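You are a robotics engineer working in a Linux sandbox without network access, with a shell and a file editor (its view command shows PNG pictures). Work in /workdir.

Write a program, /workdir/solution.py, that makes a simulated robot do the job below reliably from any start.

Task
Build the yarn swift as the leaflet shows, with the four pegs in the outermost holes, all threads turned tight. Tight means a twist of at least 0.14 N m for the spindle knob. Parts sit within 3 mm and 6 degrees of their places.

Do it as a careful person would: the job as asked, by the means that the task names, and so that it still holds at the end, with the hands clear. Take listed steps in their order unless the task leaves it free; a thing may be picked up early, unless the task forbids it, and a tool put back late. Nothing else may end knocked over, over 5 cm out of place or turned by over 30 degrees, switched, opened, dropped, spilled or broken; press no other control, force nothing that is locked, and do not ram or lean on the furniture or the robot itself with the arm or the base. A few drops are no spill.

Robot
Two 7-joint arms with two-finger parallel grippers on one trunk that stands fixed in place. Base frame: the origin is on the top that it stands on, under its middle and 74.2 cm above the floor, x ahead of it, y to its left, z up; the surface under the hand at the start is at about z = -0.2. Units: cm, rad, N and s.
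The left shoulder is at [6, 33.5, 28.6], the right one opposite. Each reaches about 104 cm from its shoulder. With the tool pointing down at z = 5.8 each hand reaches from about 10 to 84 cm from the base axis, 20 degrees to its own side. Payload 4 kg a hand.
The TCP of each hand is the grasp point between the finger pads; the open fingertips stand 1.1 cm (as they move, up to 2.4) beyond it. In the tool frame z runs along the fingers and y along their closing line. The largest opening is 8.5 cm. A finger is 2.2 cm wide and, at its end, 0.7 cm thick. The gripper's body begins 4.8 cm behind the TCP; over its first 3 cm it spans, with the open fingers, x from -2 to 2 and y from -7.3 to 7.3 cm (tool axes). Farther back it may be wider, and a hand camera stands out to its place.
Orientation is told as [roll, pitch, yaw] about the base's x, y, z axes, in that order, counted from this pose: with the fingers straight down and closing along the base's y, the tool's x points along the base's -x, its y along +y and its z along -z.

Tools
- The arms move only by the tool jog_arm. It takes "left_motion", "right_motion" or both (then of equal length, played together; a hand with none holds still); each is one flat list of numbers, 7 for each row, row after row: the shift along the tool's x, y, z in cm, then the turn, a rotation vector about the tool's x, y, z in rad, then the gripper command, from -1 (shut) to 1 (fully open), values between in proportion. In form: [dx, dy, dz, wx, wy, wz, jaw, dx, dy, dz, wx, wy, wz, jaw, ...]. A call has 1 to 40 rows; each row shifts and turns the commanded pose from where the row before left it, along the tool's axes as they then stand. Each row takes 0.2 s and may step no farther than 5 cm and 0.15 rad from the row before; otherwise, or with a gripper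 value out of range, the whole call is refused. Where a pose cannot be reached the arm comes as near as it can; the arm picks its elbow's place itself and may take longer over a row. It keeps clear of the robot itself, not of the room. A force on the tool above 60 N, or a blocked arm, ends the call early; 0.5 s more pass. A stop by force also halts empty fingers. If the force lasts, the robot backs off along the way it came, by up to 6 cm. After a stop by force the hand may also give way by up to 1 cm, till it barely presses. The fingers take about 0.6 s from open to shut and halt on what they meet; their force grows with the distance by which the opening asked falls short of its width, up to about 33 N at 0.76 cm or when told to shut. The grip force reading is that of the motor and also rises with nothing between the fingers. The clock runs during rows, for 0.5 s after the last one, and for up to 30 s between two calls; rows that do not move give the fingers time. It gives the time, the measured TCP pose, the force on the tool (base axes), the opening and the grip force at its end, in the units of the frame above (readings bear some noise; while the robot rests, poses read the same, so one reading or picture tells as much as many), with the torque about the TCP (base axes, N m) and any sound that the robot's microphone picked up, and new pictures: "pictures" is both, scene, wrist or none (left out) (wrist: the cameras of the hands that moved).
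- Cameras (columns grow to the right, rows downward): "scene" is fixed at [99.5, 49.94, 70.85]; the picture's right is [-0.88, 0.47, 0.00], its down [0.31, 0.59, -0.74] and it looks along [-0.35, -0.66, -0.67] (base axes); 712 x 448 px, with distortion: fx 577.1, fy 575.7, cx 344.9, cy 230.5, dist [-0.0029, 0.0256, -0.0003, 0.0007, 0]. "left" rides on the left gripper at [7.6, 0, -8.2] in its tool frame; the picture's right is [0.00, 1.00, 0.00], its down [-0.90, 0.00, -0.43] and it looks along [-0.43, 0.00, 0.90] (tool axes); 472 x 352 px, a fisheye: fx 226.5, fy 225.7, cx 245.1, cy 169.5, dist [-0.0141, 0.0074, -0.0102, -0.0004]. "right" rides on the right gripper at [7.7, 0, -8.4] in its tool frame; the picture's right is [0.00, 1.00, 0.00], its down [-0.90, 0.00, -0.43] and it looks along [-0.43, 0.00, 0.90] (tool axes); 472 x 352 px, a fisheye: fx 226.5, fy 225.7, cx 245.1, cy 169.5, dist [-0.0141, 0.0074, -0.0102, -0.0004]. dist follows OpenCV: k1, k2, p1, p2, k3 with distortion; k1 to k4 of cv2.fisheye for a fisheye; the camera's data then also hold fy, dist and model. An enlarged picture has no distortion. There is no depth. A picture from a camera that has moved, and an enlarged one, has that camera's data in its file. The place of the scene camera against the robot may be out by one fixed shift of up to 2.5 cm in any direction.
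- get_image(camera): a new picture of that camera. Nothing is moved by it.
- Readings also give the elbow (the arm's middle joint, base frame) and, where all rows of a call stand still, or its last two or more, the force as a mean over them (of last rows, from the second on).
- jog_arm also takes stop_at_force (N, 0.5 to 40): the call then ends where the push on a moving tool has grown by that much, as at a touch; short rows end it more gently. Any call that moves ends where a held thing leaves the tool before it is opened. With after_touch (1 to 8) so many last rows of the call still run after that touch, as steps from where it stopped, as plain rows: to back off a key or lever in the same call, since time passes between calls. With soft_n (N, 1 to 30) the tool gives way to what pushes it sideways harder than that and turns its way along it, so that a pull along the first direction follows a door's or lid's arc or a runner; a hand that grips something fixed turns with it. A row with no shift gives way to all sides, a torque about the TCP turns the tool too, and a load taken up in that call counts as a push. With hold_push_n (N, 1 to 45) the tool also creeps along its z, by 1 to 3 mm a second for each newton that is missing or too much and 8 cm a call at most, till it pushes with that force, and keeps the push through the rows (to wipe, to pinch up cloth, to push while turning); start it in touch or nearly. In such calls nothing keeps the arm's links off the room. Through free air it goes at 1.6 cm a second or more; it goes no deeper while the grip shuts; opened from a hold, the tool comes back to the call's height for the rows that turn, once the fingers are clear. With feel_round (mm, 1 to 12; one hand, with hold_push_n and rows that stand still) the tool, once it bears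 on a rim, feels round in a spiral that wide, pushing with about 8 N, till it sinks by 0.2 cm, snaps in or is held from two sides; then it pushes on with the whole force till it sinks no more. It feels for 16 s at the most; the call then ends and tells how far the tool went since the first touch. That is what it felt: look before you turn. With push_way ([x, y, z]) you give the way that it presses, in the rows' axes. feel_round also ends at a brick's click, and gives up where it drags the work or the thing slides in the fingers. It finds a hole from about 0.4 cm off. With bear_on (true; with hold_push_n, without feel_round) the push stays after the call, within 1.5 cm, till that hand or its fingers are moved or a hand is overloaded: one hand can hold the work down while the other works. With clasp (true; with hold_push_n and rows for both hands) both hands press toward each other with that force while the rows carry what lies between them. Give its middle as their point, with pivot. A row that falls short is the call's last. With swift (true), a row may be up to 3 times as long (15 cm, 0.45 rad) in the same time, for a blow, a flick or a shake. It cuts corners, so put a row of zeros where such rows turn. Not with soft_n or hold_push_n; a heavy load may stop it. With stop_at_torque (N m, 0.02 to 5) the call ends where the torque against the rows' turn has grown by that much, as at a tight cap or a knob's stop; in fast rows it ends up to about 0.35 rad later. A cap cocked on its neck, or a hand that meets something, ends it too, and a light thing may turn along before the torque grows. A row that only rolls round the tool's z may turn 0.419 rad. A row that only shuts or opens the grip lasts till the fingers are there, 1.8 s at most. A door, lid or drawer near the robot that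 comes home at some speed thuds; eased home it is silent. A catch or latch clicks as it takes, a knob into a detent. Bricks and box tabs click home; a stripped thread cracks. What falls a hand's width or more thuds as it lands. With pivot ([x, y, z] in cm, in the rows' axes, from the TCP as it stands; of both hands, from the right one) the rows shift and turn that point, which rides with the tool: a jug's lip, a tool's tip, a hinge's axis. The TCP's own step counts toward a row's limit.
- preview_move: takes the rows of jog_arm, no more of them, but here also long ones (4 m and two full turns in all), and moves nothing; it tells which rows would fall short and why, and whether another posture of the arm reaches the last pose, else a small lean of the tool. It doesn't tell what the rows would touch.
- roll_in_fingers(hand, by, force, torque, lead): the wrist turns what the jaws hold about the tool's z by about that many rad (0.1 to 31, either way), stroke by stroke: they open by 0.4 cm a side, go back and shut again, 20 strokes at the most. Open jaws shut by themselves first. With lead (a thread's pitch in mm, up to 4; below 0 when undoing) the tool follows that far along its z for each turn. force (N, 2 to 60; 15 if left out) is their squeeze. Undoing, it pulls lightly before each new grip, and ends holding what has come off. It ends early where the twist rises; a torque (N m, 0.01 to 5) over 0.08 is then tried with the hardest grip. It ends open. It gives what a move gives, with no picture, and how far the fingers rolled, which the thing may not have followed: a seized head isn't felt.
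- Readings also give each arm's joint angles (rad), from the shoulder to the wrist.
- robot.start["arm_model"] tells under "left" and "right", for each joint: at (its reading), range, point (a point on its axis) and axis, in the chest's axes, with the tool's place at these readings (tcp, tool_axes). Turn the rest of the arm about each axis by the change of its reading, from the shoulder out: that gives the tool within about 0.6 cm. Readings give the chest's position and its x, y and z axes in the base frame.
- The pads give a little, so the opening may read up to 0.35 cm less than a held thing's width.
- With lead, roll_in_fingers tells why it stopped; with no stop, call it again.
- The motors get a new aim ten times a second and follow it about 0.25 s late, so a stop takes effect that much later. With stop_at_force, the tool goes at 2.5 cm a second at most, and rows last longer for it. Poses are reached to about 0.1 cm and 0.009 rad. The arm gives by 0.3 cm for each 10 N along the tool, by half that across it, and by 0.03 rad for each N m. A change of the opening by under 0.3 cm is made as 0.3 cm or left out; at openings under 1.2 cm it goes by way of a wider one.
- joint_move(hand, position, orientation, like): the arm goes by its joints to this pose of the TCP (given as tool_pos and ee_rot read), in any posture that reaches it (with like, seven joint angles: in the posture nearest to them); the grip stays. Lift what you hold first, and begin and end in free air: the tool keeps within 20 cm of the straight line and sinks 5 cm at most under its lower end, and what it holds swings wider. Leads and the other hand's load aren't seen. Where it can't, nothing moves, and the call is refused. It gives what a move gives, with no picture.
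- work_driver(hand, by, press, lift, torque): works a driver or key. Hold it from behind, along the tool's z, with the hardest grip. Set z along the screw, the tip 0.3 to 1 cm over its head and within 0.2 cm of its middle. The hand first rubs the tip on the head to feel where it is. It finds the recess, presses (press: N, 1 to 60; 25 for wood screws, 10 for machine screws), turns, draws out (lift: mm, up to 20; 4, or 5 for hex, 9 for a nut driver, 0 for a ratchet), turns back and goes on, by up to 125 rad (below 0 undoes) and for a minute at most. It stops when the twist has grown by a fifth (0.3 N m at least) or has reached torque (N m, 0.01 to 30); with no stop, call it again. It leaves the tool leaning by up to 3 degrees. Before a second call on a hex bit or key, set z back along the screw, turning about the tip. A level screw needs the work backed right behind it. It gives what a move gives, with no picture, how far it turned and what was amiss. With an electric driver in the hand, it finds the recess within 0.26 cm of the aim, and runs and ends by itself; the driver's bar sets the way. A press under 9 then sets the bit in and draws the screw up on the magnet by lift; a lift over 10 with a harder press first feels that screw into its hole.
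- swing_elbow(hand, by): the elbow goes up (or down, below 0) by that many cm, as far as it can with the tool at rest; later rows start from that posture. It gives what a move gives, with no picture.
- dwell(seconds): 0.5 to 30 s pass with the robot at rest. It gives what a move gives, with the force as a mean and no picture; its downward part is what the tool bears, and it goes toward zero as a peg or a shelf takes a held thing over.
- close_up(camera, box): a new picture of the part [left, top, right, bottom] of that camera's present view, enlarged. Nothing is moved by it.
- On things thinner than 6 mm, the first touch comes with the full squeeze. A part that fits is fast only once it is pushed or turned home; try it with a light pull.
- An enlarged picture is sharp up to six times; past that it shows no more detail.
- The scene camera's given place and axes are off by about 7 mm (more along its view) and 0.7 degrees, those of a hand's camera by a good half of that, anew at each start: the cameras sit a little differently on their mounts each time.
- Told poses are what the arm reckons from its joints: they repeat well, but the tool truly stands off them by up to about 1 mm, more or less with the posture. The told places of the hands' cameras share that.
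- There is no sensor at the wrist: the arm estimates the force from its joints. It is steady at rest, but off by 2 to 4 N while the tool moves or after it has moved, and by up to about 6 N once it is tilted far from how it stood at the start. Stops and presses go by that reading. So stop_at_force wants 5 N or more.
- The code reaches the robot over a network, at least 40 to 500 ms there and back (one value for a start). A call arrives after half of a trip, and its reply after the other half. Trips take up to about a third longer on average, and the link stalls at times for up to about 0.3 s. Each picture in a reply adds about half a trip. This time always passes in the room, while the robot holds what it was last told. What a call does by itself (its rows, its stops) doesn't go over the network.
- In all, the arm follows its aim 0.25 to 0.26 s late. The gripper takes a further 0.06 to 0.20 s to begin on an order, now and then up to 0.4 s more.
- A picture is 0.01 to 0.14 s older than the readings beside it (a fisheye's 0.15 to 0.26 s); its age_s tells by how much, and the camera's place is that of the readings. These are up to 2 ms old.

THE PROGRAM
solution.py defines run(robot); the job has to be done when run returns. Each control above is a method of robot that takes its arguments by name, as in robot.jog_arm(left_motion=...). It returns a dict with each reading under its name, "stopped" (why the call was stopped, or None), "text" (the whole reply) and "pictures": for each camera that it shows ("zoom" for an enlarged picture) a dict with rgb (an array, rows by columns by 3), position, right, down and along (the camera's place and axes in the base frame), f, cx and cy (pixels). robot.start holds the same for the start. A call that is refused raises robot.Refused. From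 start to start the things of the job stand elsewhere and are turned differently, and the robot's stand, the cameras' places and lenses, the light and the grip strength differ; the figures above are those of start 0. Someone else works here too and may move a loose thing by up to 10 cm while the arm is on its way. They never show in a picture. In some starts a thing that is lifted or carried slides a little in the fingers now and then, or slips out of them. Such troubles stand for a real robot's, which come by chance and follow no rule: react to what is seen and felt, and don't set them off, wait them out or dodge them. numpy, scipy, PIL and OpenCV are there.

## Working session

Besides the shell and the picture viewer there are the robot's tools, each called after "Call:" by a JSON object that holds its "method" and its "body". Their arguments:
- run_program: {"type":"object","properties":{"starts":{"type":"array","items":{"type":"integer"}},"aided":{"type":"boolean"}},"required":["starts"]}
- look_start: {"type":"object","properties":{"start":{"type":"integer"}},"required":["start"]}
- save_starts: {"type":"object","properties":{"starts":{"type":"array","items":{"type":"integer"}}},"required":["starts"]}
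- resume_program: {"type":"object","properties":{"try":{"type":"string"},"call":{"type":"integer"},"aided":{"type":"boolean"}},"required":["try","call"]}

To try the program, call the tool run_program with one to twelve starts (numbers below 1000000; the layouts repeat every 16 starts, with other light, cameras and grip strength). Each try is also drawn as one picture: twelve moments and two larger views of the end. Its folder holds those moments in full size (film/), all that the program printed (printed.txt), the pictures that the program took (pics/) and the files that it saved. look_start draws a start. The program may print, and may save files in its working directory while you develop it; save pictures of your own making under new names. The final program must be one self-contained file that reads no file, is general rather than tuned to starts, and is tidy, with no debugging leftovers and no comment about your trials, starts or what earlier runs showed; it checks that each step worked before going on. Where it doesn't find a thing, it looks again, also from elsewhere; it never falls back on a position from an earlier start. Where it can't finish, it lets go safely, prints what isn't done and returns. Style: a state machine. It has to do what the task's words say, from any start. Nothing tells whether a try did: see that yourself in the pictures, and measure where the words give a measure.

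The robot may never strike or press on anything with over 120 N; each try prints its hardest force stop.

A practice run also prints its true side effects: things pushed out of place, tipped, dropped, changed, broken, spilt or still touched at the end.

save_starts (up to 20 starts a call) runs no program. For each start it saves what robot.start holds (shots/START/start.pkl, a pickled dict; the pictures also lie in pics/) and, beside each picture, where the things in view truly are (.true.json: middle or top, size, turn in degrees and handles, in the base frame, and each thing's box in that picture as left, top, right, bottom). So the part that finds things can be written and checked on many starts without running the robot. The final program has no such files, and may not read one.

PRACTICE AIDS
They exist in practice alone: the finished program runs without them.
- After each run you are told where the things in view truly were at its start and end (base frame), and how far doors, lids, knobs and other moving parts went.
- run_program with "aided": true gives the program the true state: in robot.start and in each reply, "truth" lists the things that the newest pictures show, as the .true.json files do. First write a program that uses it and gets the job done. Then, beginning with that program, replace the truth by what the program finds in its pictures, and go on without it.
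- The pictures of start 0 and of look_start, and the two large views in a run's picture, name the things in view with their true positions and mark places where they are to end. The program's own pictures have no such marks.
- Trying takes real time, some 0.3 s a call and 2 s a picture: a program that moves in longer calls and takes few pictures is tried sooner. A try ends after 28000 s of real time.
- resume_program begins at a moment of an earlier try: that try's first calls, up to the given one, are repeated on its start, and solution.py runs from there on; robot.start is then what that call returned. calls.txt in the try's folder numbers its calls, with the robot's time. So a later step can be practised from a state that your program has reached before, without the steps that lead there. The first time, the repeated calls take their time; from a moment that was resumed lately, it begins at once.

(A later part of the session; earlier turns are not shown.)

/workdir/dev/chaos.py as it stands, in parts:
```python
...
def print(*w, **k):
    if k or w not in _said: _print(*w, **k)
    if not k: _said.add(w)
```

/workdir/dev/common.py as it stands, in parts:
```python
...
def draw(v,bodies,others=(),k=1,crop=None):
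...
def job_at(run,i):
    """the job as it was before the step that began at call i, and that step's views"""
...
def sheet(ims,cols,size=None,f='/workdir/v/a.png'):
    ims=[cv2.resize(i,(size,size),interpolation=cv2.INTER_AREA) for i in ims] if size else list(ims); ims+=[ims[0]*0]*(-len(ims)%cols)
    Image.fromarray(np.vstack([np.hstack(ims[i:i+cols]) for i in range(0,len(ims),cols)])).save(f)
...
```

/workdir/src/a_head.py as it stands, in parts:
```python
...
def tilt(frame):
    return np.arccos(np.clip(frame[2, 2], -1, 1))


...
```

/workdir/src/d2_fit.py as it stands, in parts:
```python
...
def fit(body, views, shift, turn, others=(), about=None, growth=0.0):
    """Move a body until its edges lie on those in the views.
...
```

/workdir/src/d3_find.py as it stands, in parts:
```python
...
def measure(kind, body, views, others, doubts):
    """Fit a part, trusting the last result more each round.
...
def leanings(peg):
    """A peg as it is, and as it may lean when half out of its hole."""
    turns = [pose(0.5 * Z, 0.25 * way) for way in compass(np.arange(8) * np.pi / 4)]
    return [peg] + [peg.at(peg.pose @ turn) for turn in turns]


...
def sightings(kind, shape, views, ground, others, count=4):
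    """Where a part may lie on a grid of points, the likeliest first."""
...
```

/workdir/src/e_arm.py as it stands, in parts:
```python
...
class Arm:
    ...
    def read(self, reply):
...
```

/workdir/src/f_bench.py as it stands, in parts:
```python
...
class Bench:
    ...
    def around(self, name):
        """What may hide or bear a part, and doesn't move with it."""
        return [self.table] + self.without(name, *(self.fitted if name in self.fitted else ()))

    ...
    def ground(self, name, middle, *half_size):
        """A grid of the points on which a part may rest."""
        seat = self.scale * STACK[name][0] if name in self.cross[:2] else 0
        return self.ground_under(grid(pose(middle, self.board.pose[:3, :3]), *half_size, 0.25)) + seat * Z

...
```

```bash
cd /workdir && cat src/d2_fit.py src/d3_find.py
```

```text
# ---------------------------------------------------------------- measuring by edges

SIGHT_STEPS = 0.04 + 14 * np.linspace(0, 1, 40) ** 2


def sight_lines(points, view):
    return points[:, None] + unit(view.pose[:3, 3] - points)[:, None] * SIGHT_STEPS[:, None]


def unhidden(points, view, others):
    return distance_to(others, sight_lines(points, view)[:, 4:], 0.1).min(1) > 0


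def edges_in_sight(body, view, others, most=320):
    """Points and directions of the body's edges that nothing hides from a view."""
    eye = view.pose[:3, 3]
    points, along = np.hsplit(body.edges(eye), 2)
    keep = np.flatnonzero(view.shows(points)[1] & (norm(np.cross(unit(eye - points), along)) > 0.3))
    keep = keep[::len(keep) // (2 * most) + 1]
    if len(keep):
        in_front = body.distance(sight_lines(points[keep], view)).min(1) > -0.008
        keep = keep[in_front & unhidden(points[keep], view, others)]
    return points[keep], along[keep]


def edge_evidence(body, view, others, reach):
    """For each edge point: the way across it, its scale, and offsets (cm) and strengths of edges nearby."""
    points, along = edges_in_sight(body, view, others)
    if len(points) < 8:
        return None
    across = unit(np.cross(along, points - view.pose[:3, 3]))
    pixels, ahead, aside = (view.project(points + 0.01 * way)[0] for way in (0, along, across))
    tangent = unit(ahead - pixels)
    normal = tangent[:, ::-1] * (1, -1)
    per_cm = np.sum((aside - pixels) * normal, axis=1) / 0.01
    count = int(reach * np.median(np.abs(per_cm))) + 4
    steps = np.arange(-count, count + 1)
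    probes = pixels[:, None] + steps[:, None] * normal[:, None]
    slope = np.stack([view.sample(probes, image) for image in view.slopes], -1)
    sharp, skew = (norm(np.einsum("nmcd,nd->nmc", slope, way)) for way in (normal, tangent))
    before, here, after = sharp[:, :-2], sharp[:, 1:-1], sharp[:, 2:]
    strength = here ** 2 / (here ** 2 + 1 + 6 * skew[:, 1:-1] ** 2) * (here >= before) * (here > after)
    strength *= 0.7 + 0.3 * here / (here + 4)
    offsets = (steps[1:-1] + vertex(before, here, after)) / per_cm[:, None]
    best = np.argsort(np.abs(offsets) / (20 * reach) - strength, axis=1)[:, :5]
    return (points, across, np.abs(per_cm),
            np.take_along_axis(offsets, best, 1), np.take_along_axis(strength, best, 1))


def fit(body, views, shift, turn, others=(), about=None, growth=0.0):
    """Move a body until its edges lie on those in the views.

    `shift`, `turn` and `growth` tell how far off it may be, along the axes of the frame `about`.
    """
    about = pose(body.middle, body.pose[:3, :3]) if about is None else about
    spread = np.r_[np.broadcast_to(shift, 3), np.broadcast_to(turn, 3), growth] + 1e-6
    relative, values = inverse(about) @ body.pose, np.zeros(7)
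    reach = np.clip(2 * max(spread[:3].max(), 2 * spread[3:6].max()), 0.3, 4)
    trials = np.random.default_rng(0).normal(size=(40, 7)) * np.linspace(0, 1.1, 40)[:, None] ** 0.4
    result, last = Body(body.shape, body.pose), False
    while True:
        seen = [e for e in (edge_evidence(result, view, others, reach) for view in views) if e]
        if not seen:
            return Body(body.shape, body.pose)
        points, across, per_cm, offsets, strength = (np.concatenate(column) for column in zip(*seen))
        frame = result.pose @ inverse(relative)
        points, across = apply(inverse(frame), points), across @ frame[:3, :3]
        lever = np.c_[across, np.cross(points, across), np.sum(points * across, axis=1)] * spread
        outer = (lever[:, :, None] * lever[:, None]).reshape(-1, 49)
        steps = trials * np.minimum(1, 0.5 * reach / (np.abs(lever).max(0) + 1e-9))
        steps = steps[:1 if last else None]
        for width in np.geomspace(reach / 4, reach / 9, 10):
            variance = width ** 2 + body.shape.flutes ** 2 + (0.6 / per_cm) ** 2
            miss = offsets.T[:, None].copy() - steps @ lever.T
            match = strength.T[:, None] * np.exp(-0.5 * np.minimum(miss ** 2 / variance, 60))
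            weight = 0.25 * match / ((match.sum(0) + 0.2) * variance)
            stiffness = (weight.sum(0) @ outer).reshape(-1, 7, 7) + np.eye(7)
            pull = np.sum(weight * miss, axis=0) @ lever - (values + steps)
            steps = steps + np.linalg.solve(stiffness, pull[..., None])[..., 0]
        facing = across ** 2 + 0.001
        support = np.cbrt(np.prod(match.max(0) @ facing / facing.sum(0), axis=1))
        globals()['_D'] = (match.max(0) @ facing / facing.sum(0))[0]  # dev
        best = np.argmax(support - 0.002 * norm(values + steps) ** 2)
        values, change = values + steps[best], steps[best] * spread
        # Few edges, or loosely matched ones, are borne out by chance more easily.
        worth = min(1, len(points) / 30) * (1 - 5 * body.shape.flutes)
        result = Body(body.shape, frame @ pose(change[:3], change[3:6]) @ relative, worth * support[best], 1 + change[6])
        if last or growth:
            return result
        reach, last = max(reach / 2.5, 0.15), reach < 0.4


# ---------------------------------------------------------------- finding things

def edge_field(views, points):
    """Edges that the views show on a level grid, as complex numbers at twice their angle."""
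    field, total = 0, 1e-3
    for view in views:
        image, valid = view.from_above(points)
        smooth = blur(np.sqrt(image + 12), 0.7)
        slope = cv2.Sobel(smooth, -1, 1, 0) + 1j * cv2.Sobel(smooth, -1, 0, 1)
        doubled = -np.sum(slope ** 2, axis=-1)
        weight = cv2.erode(valid.astype(np.uint8), np.ones((5, 5))) * view.merit(points)
        field, total = field + weight * doubled / (np.abs(doubled) + 12), total + weight
    return field / total


def outline(body):
    """A body's edges as seen from straight above."""
    edges = body.edges(body.middle + (0.1, 0, 300))
    edges = edges[::len(edges) // 500 + 1]
    return edges[body.distance(edges[:, None, :3] + np.outer((0.5, 0.9, 1.5), Z)).min(1) > 0.02]


def match_outlines(bodies, views, ground, count):
    """Shift bodies (one shape, variously turned) over a grid, to where their outlines suit the views best."""
    outlines, pace = [outline(body) for body in bodies], (ground[0, 1] - ground[0, 0])[:2]
    size = [fft.next_fast_len(n + int(norm(bodies[0].shape.half) / norm(pace))) for n in ground.shape[:2]]
    soften = np.exp(-20 * np.add.outer(fft.fftfreq(size[0]) ** 2, fft.fftfreq(size[1]) ** 2))
    field = edge_field(views, ground + np.median(outlines[0][:, 2]) * Z)
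    spectrum = (fft.fft2(field, size) * soften).astype(np.complex64)
    marks = [(np.round(e[:, 1::-1] / norm(pace)).astype(int), (e[:, 3] + 1j * e[:, 4]) ** 2) for e in outlines]
    best, which = np.zeros(field.shape, np.float32), np.zeros(field.shape, int)
    for number, (cells, ways) in enumerate(marks):
        template = np.zeros(size, np.complex64)
        np.add.at(template, tuple(cells.T), ways / len(ways))
        score = fft.ifft2(spectrum * fft.fft2(template).conj()).real[:best.shape[0], :best.shape[1]]
        which[score > best] = number
        best = np.maximum(best, score)
    peaks = np.argwhere((best == cv2.dilate(best, np.ones((9, 9)))) & (best > 0.3 * best.max()))
    field, matches = fft.ifft2(spectrum), []
    for peak in map(tuple, peaks):
        # Stripes match an outline along one direction only, so the weaker direction counts too.
        cells, ways = marks[which[peak]]
        seen = field[tuple(((cells + peak) % size).T)]
        weight = np.abs(ways) - (ways * np.exp(-1j * np.angle(seen.sum()))).real + 1e-6
        score = (best[peak] + np.average((seen * ways.conj()).real, weights=weight)) / 2
        matches.append((which[peak], pose(ground[peak], bearing(pace) * Z) @ bodies[which[peak]].pose, score))
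    return sorted(matches, key=lambda match: -match[2])[:count]


def size_board(frame, scale, views, doubts, height_doubt):
    """Fit the board's pose and size, trusting the last result more each round."""
    for doubt in doubts:
        board = fit(Body(kit(scale)["board"], frame), views, (doubt, doubt, height_doubt),
                    (0, 0, doubt / 40), about=frame, growth=doubt / 40)
        frame, scale = board.pose, scale * board.growth
    return Body(kit(scale)["board"], frame, board.support), scale


def find_board(views, height, height_doubt):
    """The board and the kit's scale."""
    scales, yaws = (0.9, 0.925, 0.95, 0.975, 1.0, 1.025), np.arange(0, np.pi, 0.025)
    bodies = [Body(shape, pose(turn=yaw * Z)) for shape in (kit(s)["board"] for s in scales) for yaw in yaws]
    matches, found = match_outlines(bodies, views, grid(pose((52, 0, height)), 55, 70, 0.5), 4), []
    for (number, frame, score), flip, slide in product(matches, (0, np.pi), (0, 3)):
        if score > 0.75 * matches[0][2]:
            board, scale = size_board(frame @ pose(turn=flip * Z) @ pose(slide * X), scales[number // len(yaws)],
                                      views, (1.0, 0.6, 0.3 + height_doubt, 0.3), height_doubt)
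            found.append((score * board.support, board, scale))
    if not found:
        raise Setback("it is nowhere in sight")
    note([(round(float(a), 2), round(float(b.support), 2)) for a, b, _ in found])  # dev
    return max(found, key=lambda entry: entry[0])[1:]


def best_views(body, views, count=4):
    """The views that show a body best."""
    points = apply(body.pose, body.shape.middle + body.shape.half * BOX_GRID[::4])
    return sorted(views, key=lambda view: -np.mean(view.merit(points) * view.shows(points)[1]))[:count]


def resting(shape, turn):
    """A body, so turned, that rests on z = 0 with its middle over the origin."""
    frame = pose(turn=turn)
    return Body(shape, shifted(frame, -at_height(apply(frame, shape.middle), apply(frame, shape.skin)[:, 2].min())))


def overlaps(body, others):
    return np.mean(distance_to(others, body.core) < -0.25) > 0.1


# Bounds of brightness and of the log ratios of red to green and of green to blue.
RED_WOOD = (80, 0.14, 0.0), (215, 0.8, 0.8)
DARK_WOOD = (25, 0.0, -0.05), (160, 0.45, 0.42)
PALE_WOOD = (175, -0.08, 0.05), (270, 0.28, 0.6)
PEG_WOOD = (45, 0.2, 0.08), (180, 0.8, 0.9)
NYLON = (175, -0.16, -0.12), (270, 0.16, 0.3)
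BRASS = (70, -0.1, 0.48), (270, 0.35, 1.3)
GLEAM = (200, -0.12, -0.05), (270, 0.14, 0.5)
COLOURS = {"base": [RED_WOOD], "cross foot": [RED_WOOD], "dark arm": [DARK_WOOD], "bush": [DARK_WOOD],
           "pale arm": [PALE_WOOD], "collar": [NYLON], "knob": [BRASS, GLEAM], "peg": [PEG_WOOD]}


def colour_match(kind, body, views, others=()):
    """From 0.4 to 1, by how well what can be seen of the body has the colour of its kind."""
    matches, (lows, highs) = [], np.swapaxes(COLOURS[kind], 0, 1)
    for view in views:
        pixels, shown = view.shows(body.core)
        shown &= unhidden(body.core, view, others)
        if shown.any():
            red, green, blue = np.median(view.sample(pixels[None])[0, shown], axis=0) + 8
            colour = np.array([(red + green + blue) / 3, np.log(red / green), np.log(green / blue)])
            matches.append(np.exp(-norm((colour - np.clip(colour, lows, highs)) / (35, 0.08, 0.08)).min() ** 2))
    return 0.4 + 0.6 * np.mean(matches or 0)


def measure(kind, body, views, others, doubts):
    """Fit a part, trusting the last result more each round.

    It has less support if its colour is wrong, if it has no room, or if it is mostly hidden.
    """
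    half = body.shape.half
    turn = np.array([0.6, 0.6, 0 if isinstance(body.shape, Turned) else 0.8]) / np.sqrt(half @ half - half ** 2)
    for doubt in doubts:
        body = fit(body, views, doubt, doubt * turn, others)
    in_sight = max(np.mean(unhidden(body.core, view, others)) for view in views)
    body.support *= colour_match(kind, body, views, others) * (0.5 if overlaps(body, others) else 1) * min(1, in_sight / 0.6)
    return body


def likeliest(bodies):
    return max(bodies, key=lambda body: body.support)


def leanings(peg):
    """A peg as it is, and as it may lean when half out of its hole."""
    turns = [pose(0.5 * Z, 0.25 * way) for way in compass(np.arange(8) * np.pi / 4)]
    return [peg] + [peg.at(peg.pose @ turn) for turn in turns]


def right_way_round(knob, views, expected):
    """A knob as it is or turned end for end: by its dark bore where an end shows, else as expected."""
    twin, vote = knob.turned(np.pi * knob.pose[:3, 0]), 0.5 * knob.pose[:3, 2] @ expected.pose[:3, 2]
    for view, (body, sign) in product(views, ((knob, 1), (twin, -1))):
        pixels, shown = view.shows(apply(body.pose, np.array([ring(0, radius)[:, :3] for radius in (0.35, 0.9)])))
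        if shown.all() and unit(body.place - view.pose[:3, 3]) @ body.pose[:3, 2] > 0.3:
            bore, face = np.percentile(view.sample(pixels).sum(-1), 25, axis=1)
            note("bore", sign, round(bore / face, 2))  # dev
            vote += sign if bore < 0.8 * face else -sign
    return knob if vote > 0 else twin


def rolls_of(kind):
    """The turns about its x at which a part may come to rest."""
    return {"base": (0,), "peg": (np.pi / 2, 0, 1.3, 1.85), "bush": (0, 0.5, np.pi / 2), "collar": (0, 0.45),
            "knob": (0, 0.5, np.pi / 2, np.pi)}.get(kind, (0, 0.33))


def sightings(kind, shape, views, ground, others, count=4):
    """Where a part may lie on a grid of points, the likeliest first."""
    found, long = [], shape.half.max()
    for roll in rolls_of(kind):
        level = abs(np.sin(roll)) < 0.1
        yaws = [0] if level and isinstance(shape, Turned) else np.arange(0, (2 - level) * np.pi, 0.45 / long)
        rolled = resting(shape, roll * X)
        bodies = [rolled.at(pose(turn=yaw * Z) @ rolled.pose) for yaw in yaws]
        guesses = [Body(shape, frame, score) for _, frame, score in match_outlines(bodies, views, ground, 15 * count)]
        guesses = [guess for guess in guesses if not overlaps(guess, others)]
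        guesses.sort(key=lambda guess: -guess.support * colour_match(kind, guess, best_views(guess, views, 2)))
        # A lying part has much the same outline when turned by right angles.
        twins = [guess.turned(k * np.pi / 2 * Z) for guess in guesses[:2 * (roll == np.pi / 2)] for k in (1, 2, 3)]
        found += [measure(kind, guess, best_views(guess, views), others, (0.6, 0.3)) for guess in guesses[:count] + twins]
    return sorted(found, key=lambda body: -body.support)
```

```bash
cd /workdir && export OMP_NUM_THREADS=1 OPENBLAS_NUM_THREADS=1; sed -n 290,304p runs/036_start81/notes.txt; cat > dev/t41.py <<'E'
exec(open('/workdir/dev/common.py').read())
j,V=job_at('036_start81',464)
print(len(V))
b=j.bench; name='peg 2'; guess=b.parts[name]; views=V[2:4]; others=b.around(name)
for t in views[0].truth:
    if 'peg' in t['name'] or 'arm' in t['name']: print(t['name'],t['centre'],t.get('yaw'))
for d in ((0.5,),(0.3,),(0.8,0.3),(0.5,0.3,0.15)):
    m=measure('peg',guess,views,others,d); print(d,m.middle,m.support,tilt(m.pose))
for body in leanings(guess):
    m=measure('peg',body,views,others,(0.5,)); print(m.middle,round(m.support,2),tilt(m.pose))
m=fit(guess,views,(0.5,0.5,0.1),0,others); print('upright',m.middle,m.support)
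found=sightings('peg',guess.shape,views,b.ground(name,guess.middle,9.6,9.6),others,2)[:2]
for f in found: print(f.middle,f.support)
sheet([draw(v,[guess,found[0]],others) for v in views],2,700)
E
python3 dev/t41.py; cat src/f_bench.py
```

```text
enter depth 0.89 [0.041 0.023] [1.6 0.6 1.7]
load [-0.019 -0.032 -0.032] [0.001 0.    0.   ] 0.56
net depth 0.77
== 453 lower peg 4
lower [-0.049  0.033  0.005] [ 2.1 -0.1  1.3]
== 455 check peg 4
host [ 0.013 -0.079 -0.113] [-0.     0.    -0.001] 0.58
check [-0.022  0.035  0.069] 1.0 0.46
== 460 choose peg 4
swift dark arm [57.658 12.415  0.258] 0.1 0.49
swift base [57.736 12.532  0.258] -0.0 0.42
== 464 review peg 4
inspect peg 1 [64.676 -2.909 10.416] 0.0 -> [64.537 -3.08  10.4  ] 0.0 0.35
inspect peg 2 [42.294  5.592 10.416] 0.0 -> [35.897 -2.984  0.437] 1.6 0.41
inspect peg 2 [35.897 -2.984  0.437] 0.41 -> [36.504 -3.621 -0.719] 1.6 0.13
6
dark swift arm [57.7, 12.4, 5.7] 114.0
pale swift arm [57.7, 12.4, 5.7] 24.0
yarn peg [50.8, 28.0, 10.4] 114.0
yarn peg [73.1, 19.4, 10.4] 54.0
yarn peg [42.1, 5.5, 10.4] 39.0
yarn peg [64.5, -3.1, 10.4] 99.0
(0.5,) [42.137  5.494 10.403] 0.4091200771147302 0.0012860680839051398
(0.3,) [42.138  5.495 10.403] 0.40998299833911844 0.0013780504579569489
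(0.8, 0.3) [42.138  5.495 10.403] 0.40910763021989843 0.0013354437681911988
(0.5, 0.3, 0.15) [42.138  5.495 10.403] 0.40845637231351484 0.0013900833299871605
[42.137  5.494 10.403] 0.41 0.0012860680839051398
[42.89   4.776 10.278] 0.09 0.2929684401985126
[42.898  5.279 10.292] 0.11 0.22754024502773376
[42.768  6.168 10.852] 0.14 0.28531459894648564
[42.215  6.3   10.451] 0.16 0.23366908913213513
[41.855  6.205 10.322] 0.17 0.21265738982025728
[41.236  5.317 10.135] 0.17 0.2697115244838611
[41.567  5.002 10.214] 0.18 0.2199938058935779
[42.13   4.675 10.205] 0.19 0.23757275187210347
upright [42.136  5.49  10.402] 0.40842361971018026
[36.202 -2.58   1.32 ] 0.28404154337937315
[44.995  6.245  1.504] 0.13770366114109053
# ---------------------------------------------------------------- the bench

# The leaflet: height of each part's seat on the spindle (at scale 1) and its turn against the base.
STACK = {"cross foot": (0.0, np.pi / 2), "bush": (2.0, 0), "dark arm": (4.8, np.pi / 4),
         "pale arm": (4.8, 3 * np.pi / 4), "collar": (6.8, 0), "knob": (8.0, 0)}
PEGS = ("peg 1", "peg 2", "peg 3", "peg 4")
ARMS = ("dark arm", "pale arm")
ROOM = (4.0, 2.4, 1.2)
ROOM_TO_TURN_OVER = ROOM + (11.0,)


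def kind_of(name):
    return "peg" if name in PEGS else name


class Relief:
    """Heights of all that is on the board.

    Slopes stand for the leaflet behind it and for things beyond its ends; `spare` sets them back.
    """

    CELL = 0.2
    CORNER = np.array([-80, -50])

    def __init__(self, board, bodies, spare=(0, 0)):
        self.frame, self.widened = inverse(board.pose), {}
        x, y = np.meshgrid(*[np.arange(low, -low, self.CELL, dtype=np.float32) for low in self.CORNER])
        behind = np.sign(self.frame[1, 3]) * y - board.shape.half[1] - 2.5 - spare[1]
        beyond = np.abs(x) - board.shape.half[0] - 6 - spare[0]
        self.heights = np.float32(np.maximum(np.clip(2.3 * behind, 0, 29), np.clip(beyond, 0, 15)) - 0.9)
        skins = [apply(self.frame, solid.skin) for body in bodies for solid in body.solids()]
        for skin in sorted(skins, key=lambda points: points[:, 2].max()):
            cv2.fillConvexPoly(self.heights, cv2.convexHull(self.cells(skin)), skin[:, 2].max())

    def cells(self, points):
        cells = np.round((points[:, :2] - self.CORNER) / self.CELL).astype(np.int32)
        return np.clip(cells, 0, np.int32(self.heights.shape[::-1]) - 1)

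    def lift(self, points, beside, above):
        """How far the points must rise to be that far beside or above everything."""
        if beside not in self.widened:
            size = 2 * round(beside / self.CELL) + 1
            self.widened[beside] = cv2.dilate(self.heights, cv2.getStructuringElement(cv2.MORPH_ELLIPSE, (size, size)))
        points = apply(self.frame, points)
        cols, rows = self.cells(points).T
        return np.max(self.widened[beside][rows, cols] + above - points[:, 2])


class Bench:
    """What is known of the board and the parts. `fitted` names those that are built in."""

    def __init__(self, board, scale):
        self.board, self.scale, self.kit = board, scale, kit(scale)
        self.table = Body(Block(scale, 200, 200, -20, -1), board.pose)
        self.parts, self.fitted = {}, ["base"]

    @property
    def axis(self):
        return self.parts["base"].place

    @property
    def cross(self):
        """The fitted parts that turn round the spindle."""
        return [name for name in self.fitted if name in ARMS + PEGS]

    def without(self, *names):
        return [self.board] + [body for name, body in self.parts.items() if name not in names]

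    def around(self, name):
        """What may hide or bear a part, and doesn't move with it."""
        return [self.table] + self.without(name, *(self.fitted if name in self.fitted else ()))

    def relief(self, name=None):
        """The relief, if need be without a part. Where that lies off the board, the table is clear."""
        if name not in self.parts:
            return Relief(self.board, self.without())
        frame = inverse(self.board.pose)
        x, y, _ = apply(frame, self.parts[name].middle)
        out = np.array([abs(x), y * np.sign(frame[1, 3])]) - self.board.shape.half[:2]
        return Relief(self.board, self.without(name), np.maximum(out + 2, 0))

    def ground_under(self, points):
        """The points of the table, the felt or the rack that lie under these."""
        local = apply(inverse(self.board.pose), points)
        local[..., 2] = -self.scale
        for block in self.board.shape.bodies:
            over = np.all(np.abs(local - block.middle)[..., :2] < block.shape.half[:2], axis=-1)
            local[..., 2] = np.where(over, block.shape.top, local[..., 2])
        return apply(self.board.pose, local)

    def ground(self, name, middle, *half_size):
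        """A grid of the points on which a part may rest."""
        seat = self.scale * STACK[name][0] if name in self.cross[:2] else 0
        return self.ground_under(grid(pose(middle, self.board.pose[:3, :3]), *half_size, 0.25)) + seat * Z

    def settled(self, body):
        """A part that seems nearly level is level, and one nearly on the ground is on it."""
        up = body.pose[:3, 2]
        if abs(up[2]) < 0.99:
            return body
        body = body.turned(swing(up, np.sign(up[2]) * Z))
        sink = self.ground_under(body.middle)[2] - body.skin[:, 2].min()
        return body.at(shifted(body.pose, sink * (abs(sink) < 0.3) * Z))

    def joined(self, names):
        return Body(Group(*[self.parts[name] for name in names]), pose())

    def displace(self, names, motion):
        for name in names:
            self.parts[name] = self.parts[name].at(motion @ self.parts[name].pose)

    def with_cross_turned(self, angle):
        bench = copy(self)
        bench.parts = dict(self.parts)
        bench.displace(self.cross, turn_about(self.axis, angle * Z))
        return bench

    def turn_home(self):
        """The angle by which the cross has to turn to stand as in the leaflet."""
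        return wrap(rotvec(self.as_in_leaflet("dark arm").pose @ inverse(self.parts["dark arm"].pose))[2], np.pi)

    def under_cross(self, name):
        cross = Relief(self.board, [self.parts[part] for part in self.cross], (99, 99))
        return cross.lift(self.parts[name].skin, 1.0, 0) > 2.5

    def host(self, name, seat):
        """What a part's seat belongs to: an arm for a peg, else the swift as far as it is built."""
        if name in PEGS:
            return self.joined([min(ARMS, key=lambda arm: self.parts[arm].distance(seat[None, :3, 3])[0])])
        return self.joined([other for other in self.fitted if other != name])

    def rack_places(self):
        return [self.board.pose @ pose(self.scale * np.array([37.25, y, 2])) for y in (10.5, 3.5, -3.5, -10.5)]

    def seats(self, name):
        """The poses in which a part may be fitted; of the pegs' holes, the farthest from the rack first."""
        if name in PEGS:
            holes = [self.parts[arm].pose @ pose(self.scale * np.array([x, 0, 2])) for arm in ARMS for x in (18, -18)]
            taken = [self.parts[peg].place for peg in PEGS if peg in self.fitted and peg != name]
            holes = [hole for hole in holes if all(norm(hole[:3, 3] - place) > 8 for place in taken)]
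            return sorted(holes, key=lambda hole: hole[:3, 3] @ self.board.pose[:3, 0])
        if name == "pale arm":
            return [self.parts["dark arm"].pose @ pose(turn=np.pi / 2 * Z)]
        return [self.as_in_leaflet(name).pose]

    def as_in_leaflet(self, name):
        height, turn = STACK[name]
        return Body(self.kit[name], self.parts["base"].pose @ pose(self.scale * height * Z, turn * Z))

    def in_the_way(self, name):
        """Loose parts that lie where this one goes, or so near that they could not be gripped afterwards."""
        if not isinstance(self.kit[kind_of(name)], Bar):
            return []
        seated = self.as_in_leaflet(name)
        relief, room = Relief(self.board, [seated], (99, 99)), 3.4 + 0.7 * STACK[name][0]
        return [other for other in STACK if other != name and other not in self.fitted and
                max(relief.lift(self.parts[other].skin, 2.2, 0) * (name == "cross foot"),
                    relief.lift(self.parts[other].place[None], room, 0)) > 1]

    def lay_bys(self, name):
        """Poses on free felt between the arms: first upright, then lying in various directions."""
        shape, board = self.kit[kind_of(name)], self.board
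        spots = grid(board.pose, *(board.shape.half[:2] - (10, 3.5)), 1).reshape(-1, 3)
        spots = spots[np.argsort(norm(spots - (board.place[0] - 2, 0, 0)))]
        yaws = np.arange(0, 2 * np.pi, np.pi / 4) + bearing(board.pose[:3, 0])
        if isinstance(shape, Bar):
            attitudes = [(0, yaw) for yaw in yaws[:4]]
        else:
            attitudes = [(0, 0)] * (name not in PEGS) + [(np.pi / 2, yaw) for yaw in yaws]
        swift = [self.as_in_leaflet(bar) for bar in ("cross foot",) + ARMS * (name in ("collar", "knob"))]
        relief, later = self.relief(name), Relief(board, swift, (99, 99))

        def first_free(spots):
            for (roll, yaw), room in product(attitudes, ROOM_TO_TURN_OVER if name == "knob" else ROOM):
                body = resting(shape, pose(turn=yaw * Z)[:3, :3] @ pose(turn=roll * X)[:3, :3])
                skin = body.skin
                for spot in spots:
                    if relief.lift(skin + spot, room, 0) < 0.1 and later.lift(skin + spot, 2.2 * len(swift), 0) < 0.1:
                        yield shifted(body.pose, spot)
                        break

        beyond_cross = spots[norm(spots - self.axis) > 23] if name == "pale arm" else ()
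        return list(first_free(beyond_cross)) or list(first_free(spots))


# ---------------------------------------------------------------- planning

LEANS = (0.0, 0.15, 0.35, 0.55, 0.8, -0.3, -0.55, -0.8, 1.0, -1.0, 1.3, -1.3, 1.57, -1.57, 2.35, -2.35)
SIDESTEP = 4.0
BEST_LEAN = {"collar": 0.15, "knob": 0.0}


@dataclass
class Plan:
    """The tool poses at which to pick a part and to put it, in its final place or aside."""
    cost: float
    arm: Arm
    pick: np.ndarray
    put: np.ndarray
    opening: float
    final: bool = False


def grip_width(shape):
    if isinstance(shape, Bar):
        return 2 * shape.half[1]
    return 2 * (shape.radius - shape.distance(np.array([shape.radius * X + shape.top / 2 * Z]))[0])


def pinches(name, shape, final):
    """Where a part may be taken, the best place first."""
    if isinstance(shape, Bar):
        return [shape.middle - offset * X for offset in (0.0, 3.9, 6.0, 9.0)[final:]]
    return [share * shape.top * Z for share in ((0.38, 0.5, 0.65) if name in PEGS else (0.5,))]


@lru_cache(maxsize=None)
def grips(name, shape, final):
    """Tool poses in a part's frame, with their costs, in series from deep to shallow."""
    leans, shifts = ((0.0,), (0.0,)) if final and name == "knob" else (LEANS, (0.0, 0.5, -0.5))
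    places, width, found = pinches(name, shape, final), grip_width(shape), []

    def spares_head(grip):
        """Pads or knuckles that pinch a peg's head can't hold its neck."""
        head = apply(inverse(grip), 0.885 * shape.top * Z)
        return abs(head[0]) > 1.75 and apply(grip, hand_skin(width)[0])[:, 2].max() < 0.8 * shape.top

    for lean, place, shift in product(leans, places, shifts):
        cost = 2 * abs(lean - BEST_LEAN.get(kind_of(name), 0.35)) + 0.4 * (norm(place - places[0]) + abs(shift))
        series = [(cost + 3 * (0.8 - depth) ** 2, tool_pose(place, 0, lean) @ pose((shift, 0, depth - fingertip(width))))
                  for depth in np.arange(0.8, -0.35, -0.1)]
        found.append([(cost, grip) for cost, grip in series if name not in PEGS or spares_head(grip)])
    return sorted(filter(None, found), key=lambda series: series[0][0])


def symmetries(name, shape):
    """The turns that leave a part as it was."""
    spins = [pose(turn=2 * np.pi * k * Z) for k in np.linspace(0, 1, 2 if isinstance(shape, Bar) else 24, False)]
    if name in ("bush", "collar"):
        spins += [pose(shape.top * Z, np.pi * X) @ spin for spin in spins]
    return spins


def leeway(final):
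    """The room to move that the arm needs round a pose: it looks at a final place from either side."""
    return SIDESTEP if final else 1.0


def crowding(relief, tool, width):
    """The cost of having the hand at a pose, and the opening that there is room for."""
    fingers, _ = hand_skin(width)
    if relief.lift(apply(tool, fingers), 0.2, 0.24) < 0:
        for cost, play, beside in ((0.0, 1.6, 1.0), (0.4, 1.6, 0.4), (1.5, 0.7, 0.2)):
            fingers, rest = (apply(tool, points) for points in hand_skin(width + play))
            if relief.lift(fingers, beside, 0.24) < 0 and relief.lift(rest, 1.2, 0.9) < 0:
                return cost, width + play
    return np.inf, None


def best_stance(arm, frames, grip, relief, width, leeway=0.0):
    """Of a part's like poses, the one that suits a grip best: cost, that pose's number, opening."""
    best = np.inf, None, None
    for number, frame in enumerate(frames):
        tool = frame @ grip
        if tool[2, 2] < -0.5:
            cost = arm.strain(tool, leeway) + 2 * abs(tool[2, 1]) + 0.5 * (1 + tool[2, 2])
            if cost < best[0]:
                extra, opening = crowding(relief, tool, width)
                if cost + extra < best[0]:
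                    best = cost + extra, number, opening
    return best


def cheapest(plans):
    return min((plan for plan in plans if plan and plan.cost < np.inf), key=lambda plan: plan.cost, default=None)


def plan_move(arms, relief, name, body, goals, final):
    """The best way to bring a part to one of the goals in one grip, or None."""
    turns, width, plans = symmetries(name, body.shape), grip_width(body.shape), []
    starts, ends = [body.pose @ turn for turn in turns], [goal @ turn for goal in goals for turn in turns]

    def attempt(arm, cost, grip):
        pick_cost, pick, opening = best_stance(arm, starts, grip, relief, width)
        put_cost, put, room = best_stance(arm, ends * (pick is not None), grip, relief, width, leeway(final))
        if put is None:
            return None
        return Plan(cost + pick_cost + put_cost, arm, starts[pick] @ grip, ends[put] @ grip, min(opening, room), final)

    for series, arm in product(grips(name, body.shape, final), arms):
        if any(plan.cost < series[0][0] for plan in plans):
            break
        if attempt(arm, *series[-1]):
            plans.append(next(filter(None, (attempt(arm, *grip) for grip in series))))
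    return cheapest(plans)


def plan_for(arms, bench, name, due):
    """A plan to fit a part or, where it isn't due or one grip won't do, to lay it down better. Else None."""
    if bench.under_cross(name):
        return None
    body, relief = bench.parts[name], bench.relief(name)
    seats = bench.seats(name)[:1] if due else [bench.as_in_leaflet(name).pose]

    def plan(start, goals, final=False):
        return plan_move(arms, relief, name, body.at(start), goals, final)

    def by_lay_by(turns):
        lay_bys, options = bench.lay_bys(name), []
        upright = [lay_by for lay_by in lay_bys if tilt(lay_by) < 0.1]
        for lay_by in lay_bys:
            if options and tilt(lay_by) > 0.1 and upright:
                break
            onward = plan(lay_by, seats, True) or tilt(lay_by) > 0.1 and plan(lay_by, upright)
            for turn in turns if onward else ():
                found = plan(body.turned(turn).pose, [shifted(lay_by, norm(turn) * body.shape.half[1] * Z)])
                if found:
                    found.cost += onward.cost + 3 * norm(turn) ** 0.3
                    options.append(found)
        return cheapest(options)

    # A part at the end of the arms' reach is gripped as if it leaned less away from them, or even
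    # towards them; it settles when let go.
    up, slanting = body.pose[:3, 2], 0.1 < tilt(body.pose) < 0.7
    straighter = [share * swing(up, Z) for share in ((0, 0.5, 0.75, 1.0) if slanting else (0,))]
    nearer = [swing(up, unit(Z - lean * X)) for lean in (0.06, 0.12, 0.2, 0.3) if tilt(body.pose) + lean < 0.48]
    return due and plan(body.pose, seats, True) or by_lay_by(straighter) or nearer and by_lay_by(nearer) or None


def plan_turn(arms, bench, angle):
    """A plan to turn the cross by one of its arms, if that is worth it and nothing is in its way."""
    if not bench.cross or abs(angle) < 0.06:
        return None
    turns = [turn_about(bench.axis, share * angle * Z) for share in np.linspace(0, 1, 31)]
    skin, loose, plans = bench.joined(bench.cross).skin, bench.without(*bench.fitted), []
    room = [distance_to(loose, apply(turn, skin)).min() for turn in turns]
    if min(room) < min(room[0], 0.4):
        return None
    for name in bench.cross[:2]:
        bar, width = bench.parts[name], grip_width(bench.kit[name])
        before, after = bench.relief(name), bench.with_cross_turned(angle).relief(name)
        for arm, offset, heading in product(arms, (9, -9), (0, np.pi)):
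            pick = bar.pose @ tool_pose(bar.shape.middle + offset * X + (fingertip(width) - 0.5) * Z, heading)
            (pick_cost, opening), (put_cost, _) = crowding(before, pick, width), crowding(after, turns[-1] @ pick, width)
            strain = sum(arm.strain(turn @ pick, leeway(False)) for turn in turns[::15])
            plans.append(Plan(pick_cost + put_cost + strain, arm, pick, turns[-1] @ pick, opening))
    return cheapest(plans)


def plan_drag(arms, bench, name):
    """A plan to roll or draw a part a little into the open, with the shut fingers on top of it."""
    body, relief, plans = bench.parts[name], bench.relief(name), []
    ways, edges = compass(np.arange(16) * np.pi / 8), body.edges(body.middle + 30 * Z)[:, :3]
    blocked = [sum(relief.lift(body.skin + far * way, 0, 0) > 0.5 for far in (0.5, 1, 1.5, 2, 3)) for way in ways]
    way = unit(unit(at_height(bench.board.place - body.middle, 0)) - blocked @ ways)
    top = edges[np.argmax(edges[:, 2] - 0.05 * norm(edges - body.middle))]
    place = top + 0.5 * unit(at_height(body.middle - top, 0)) + (fingertip(0) + 0.5) * Z
    for arm, heading in product(arms, (bearing(way), bearing(-way))):
        pick = tool_pose(place, heading)
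        put = shifted(pick, 2 * way)
        plans.append(Plan(sum(arm.strain(tool) + crowding(relief, tool, 0)[0] for tool in (pick, put)), arm, pick, put, 0))
    return cheapest(plans)
```

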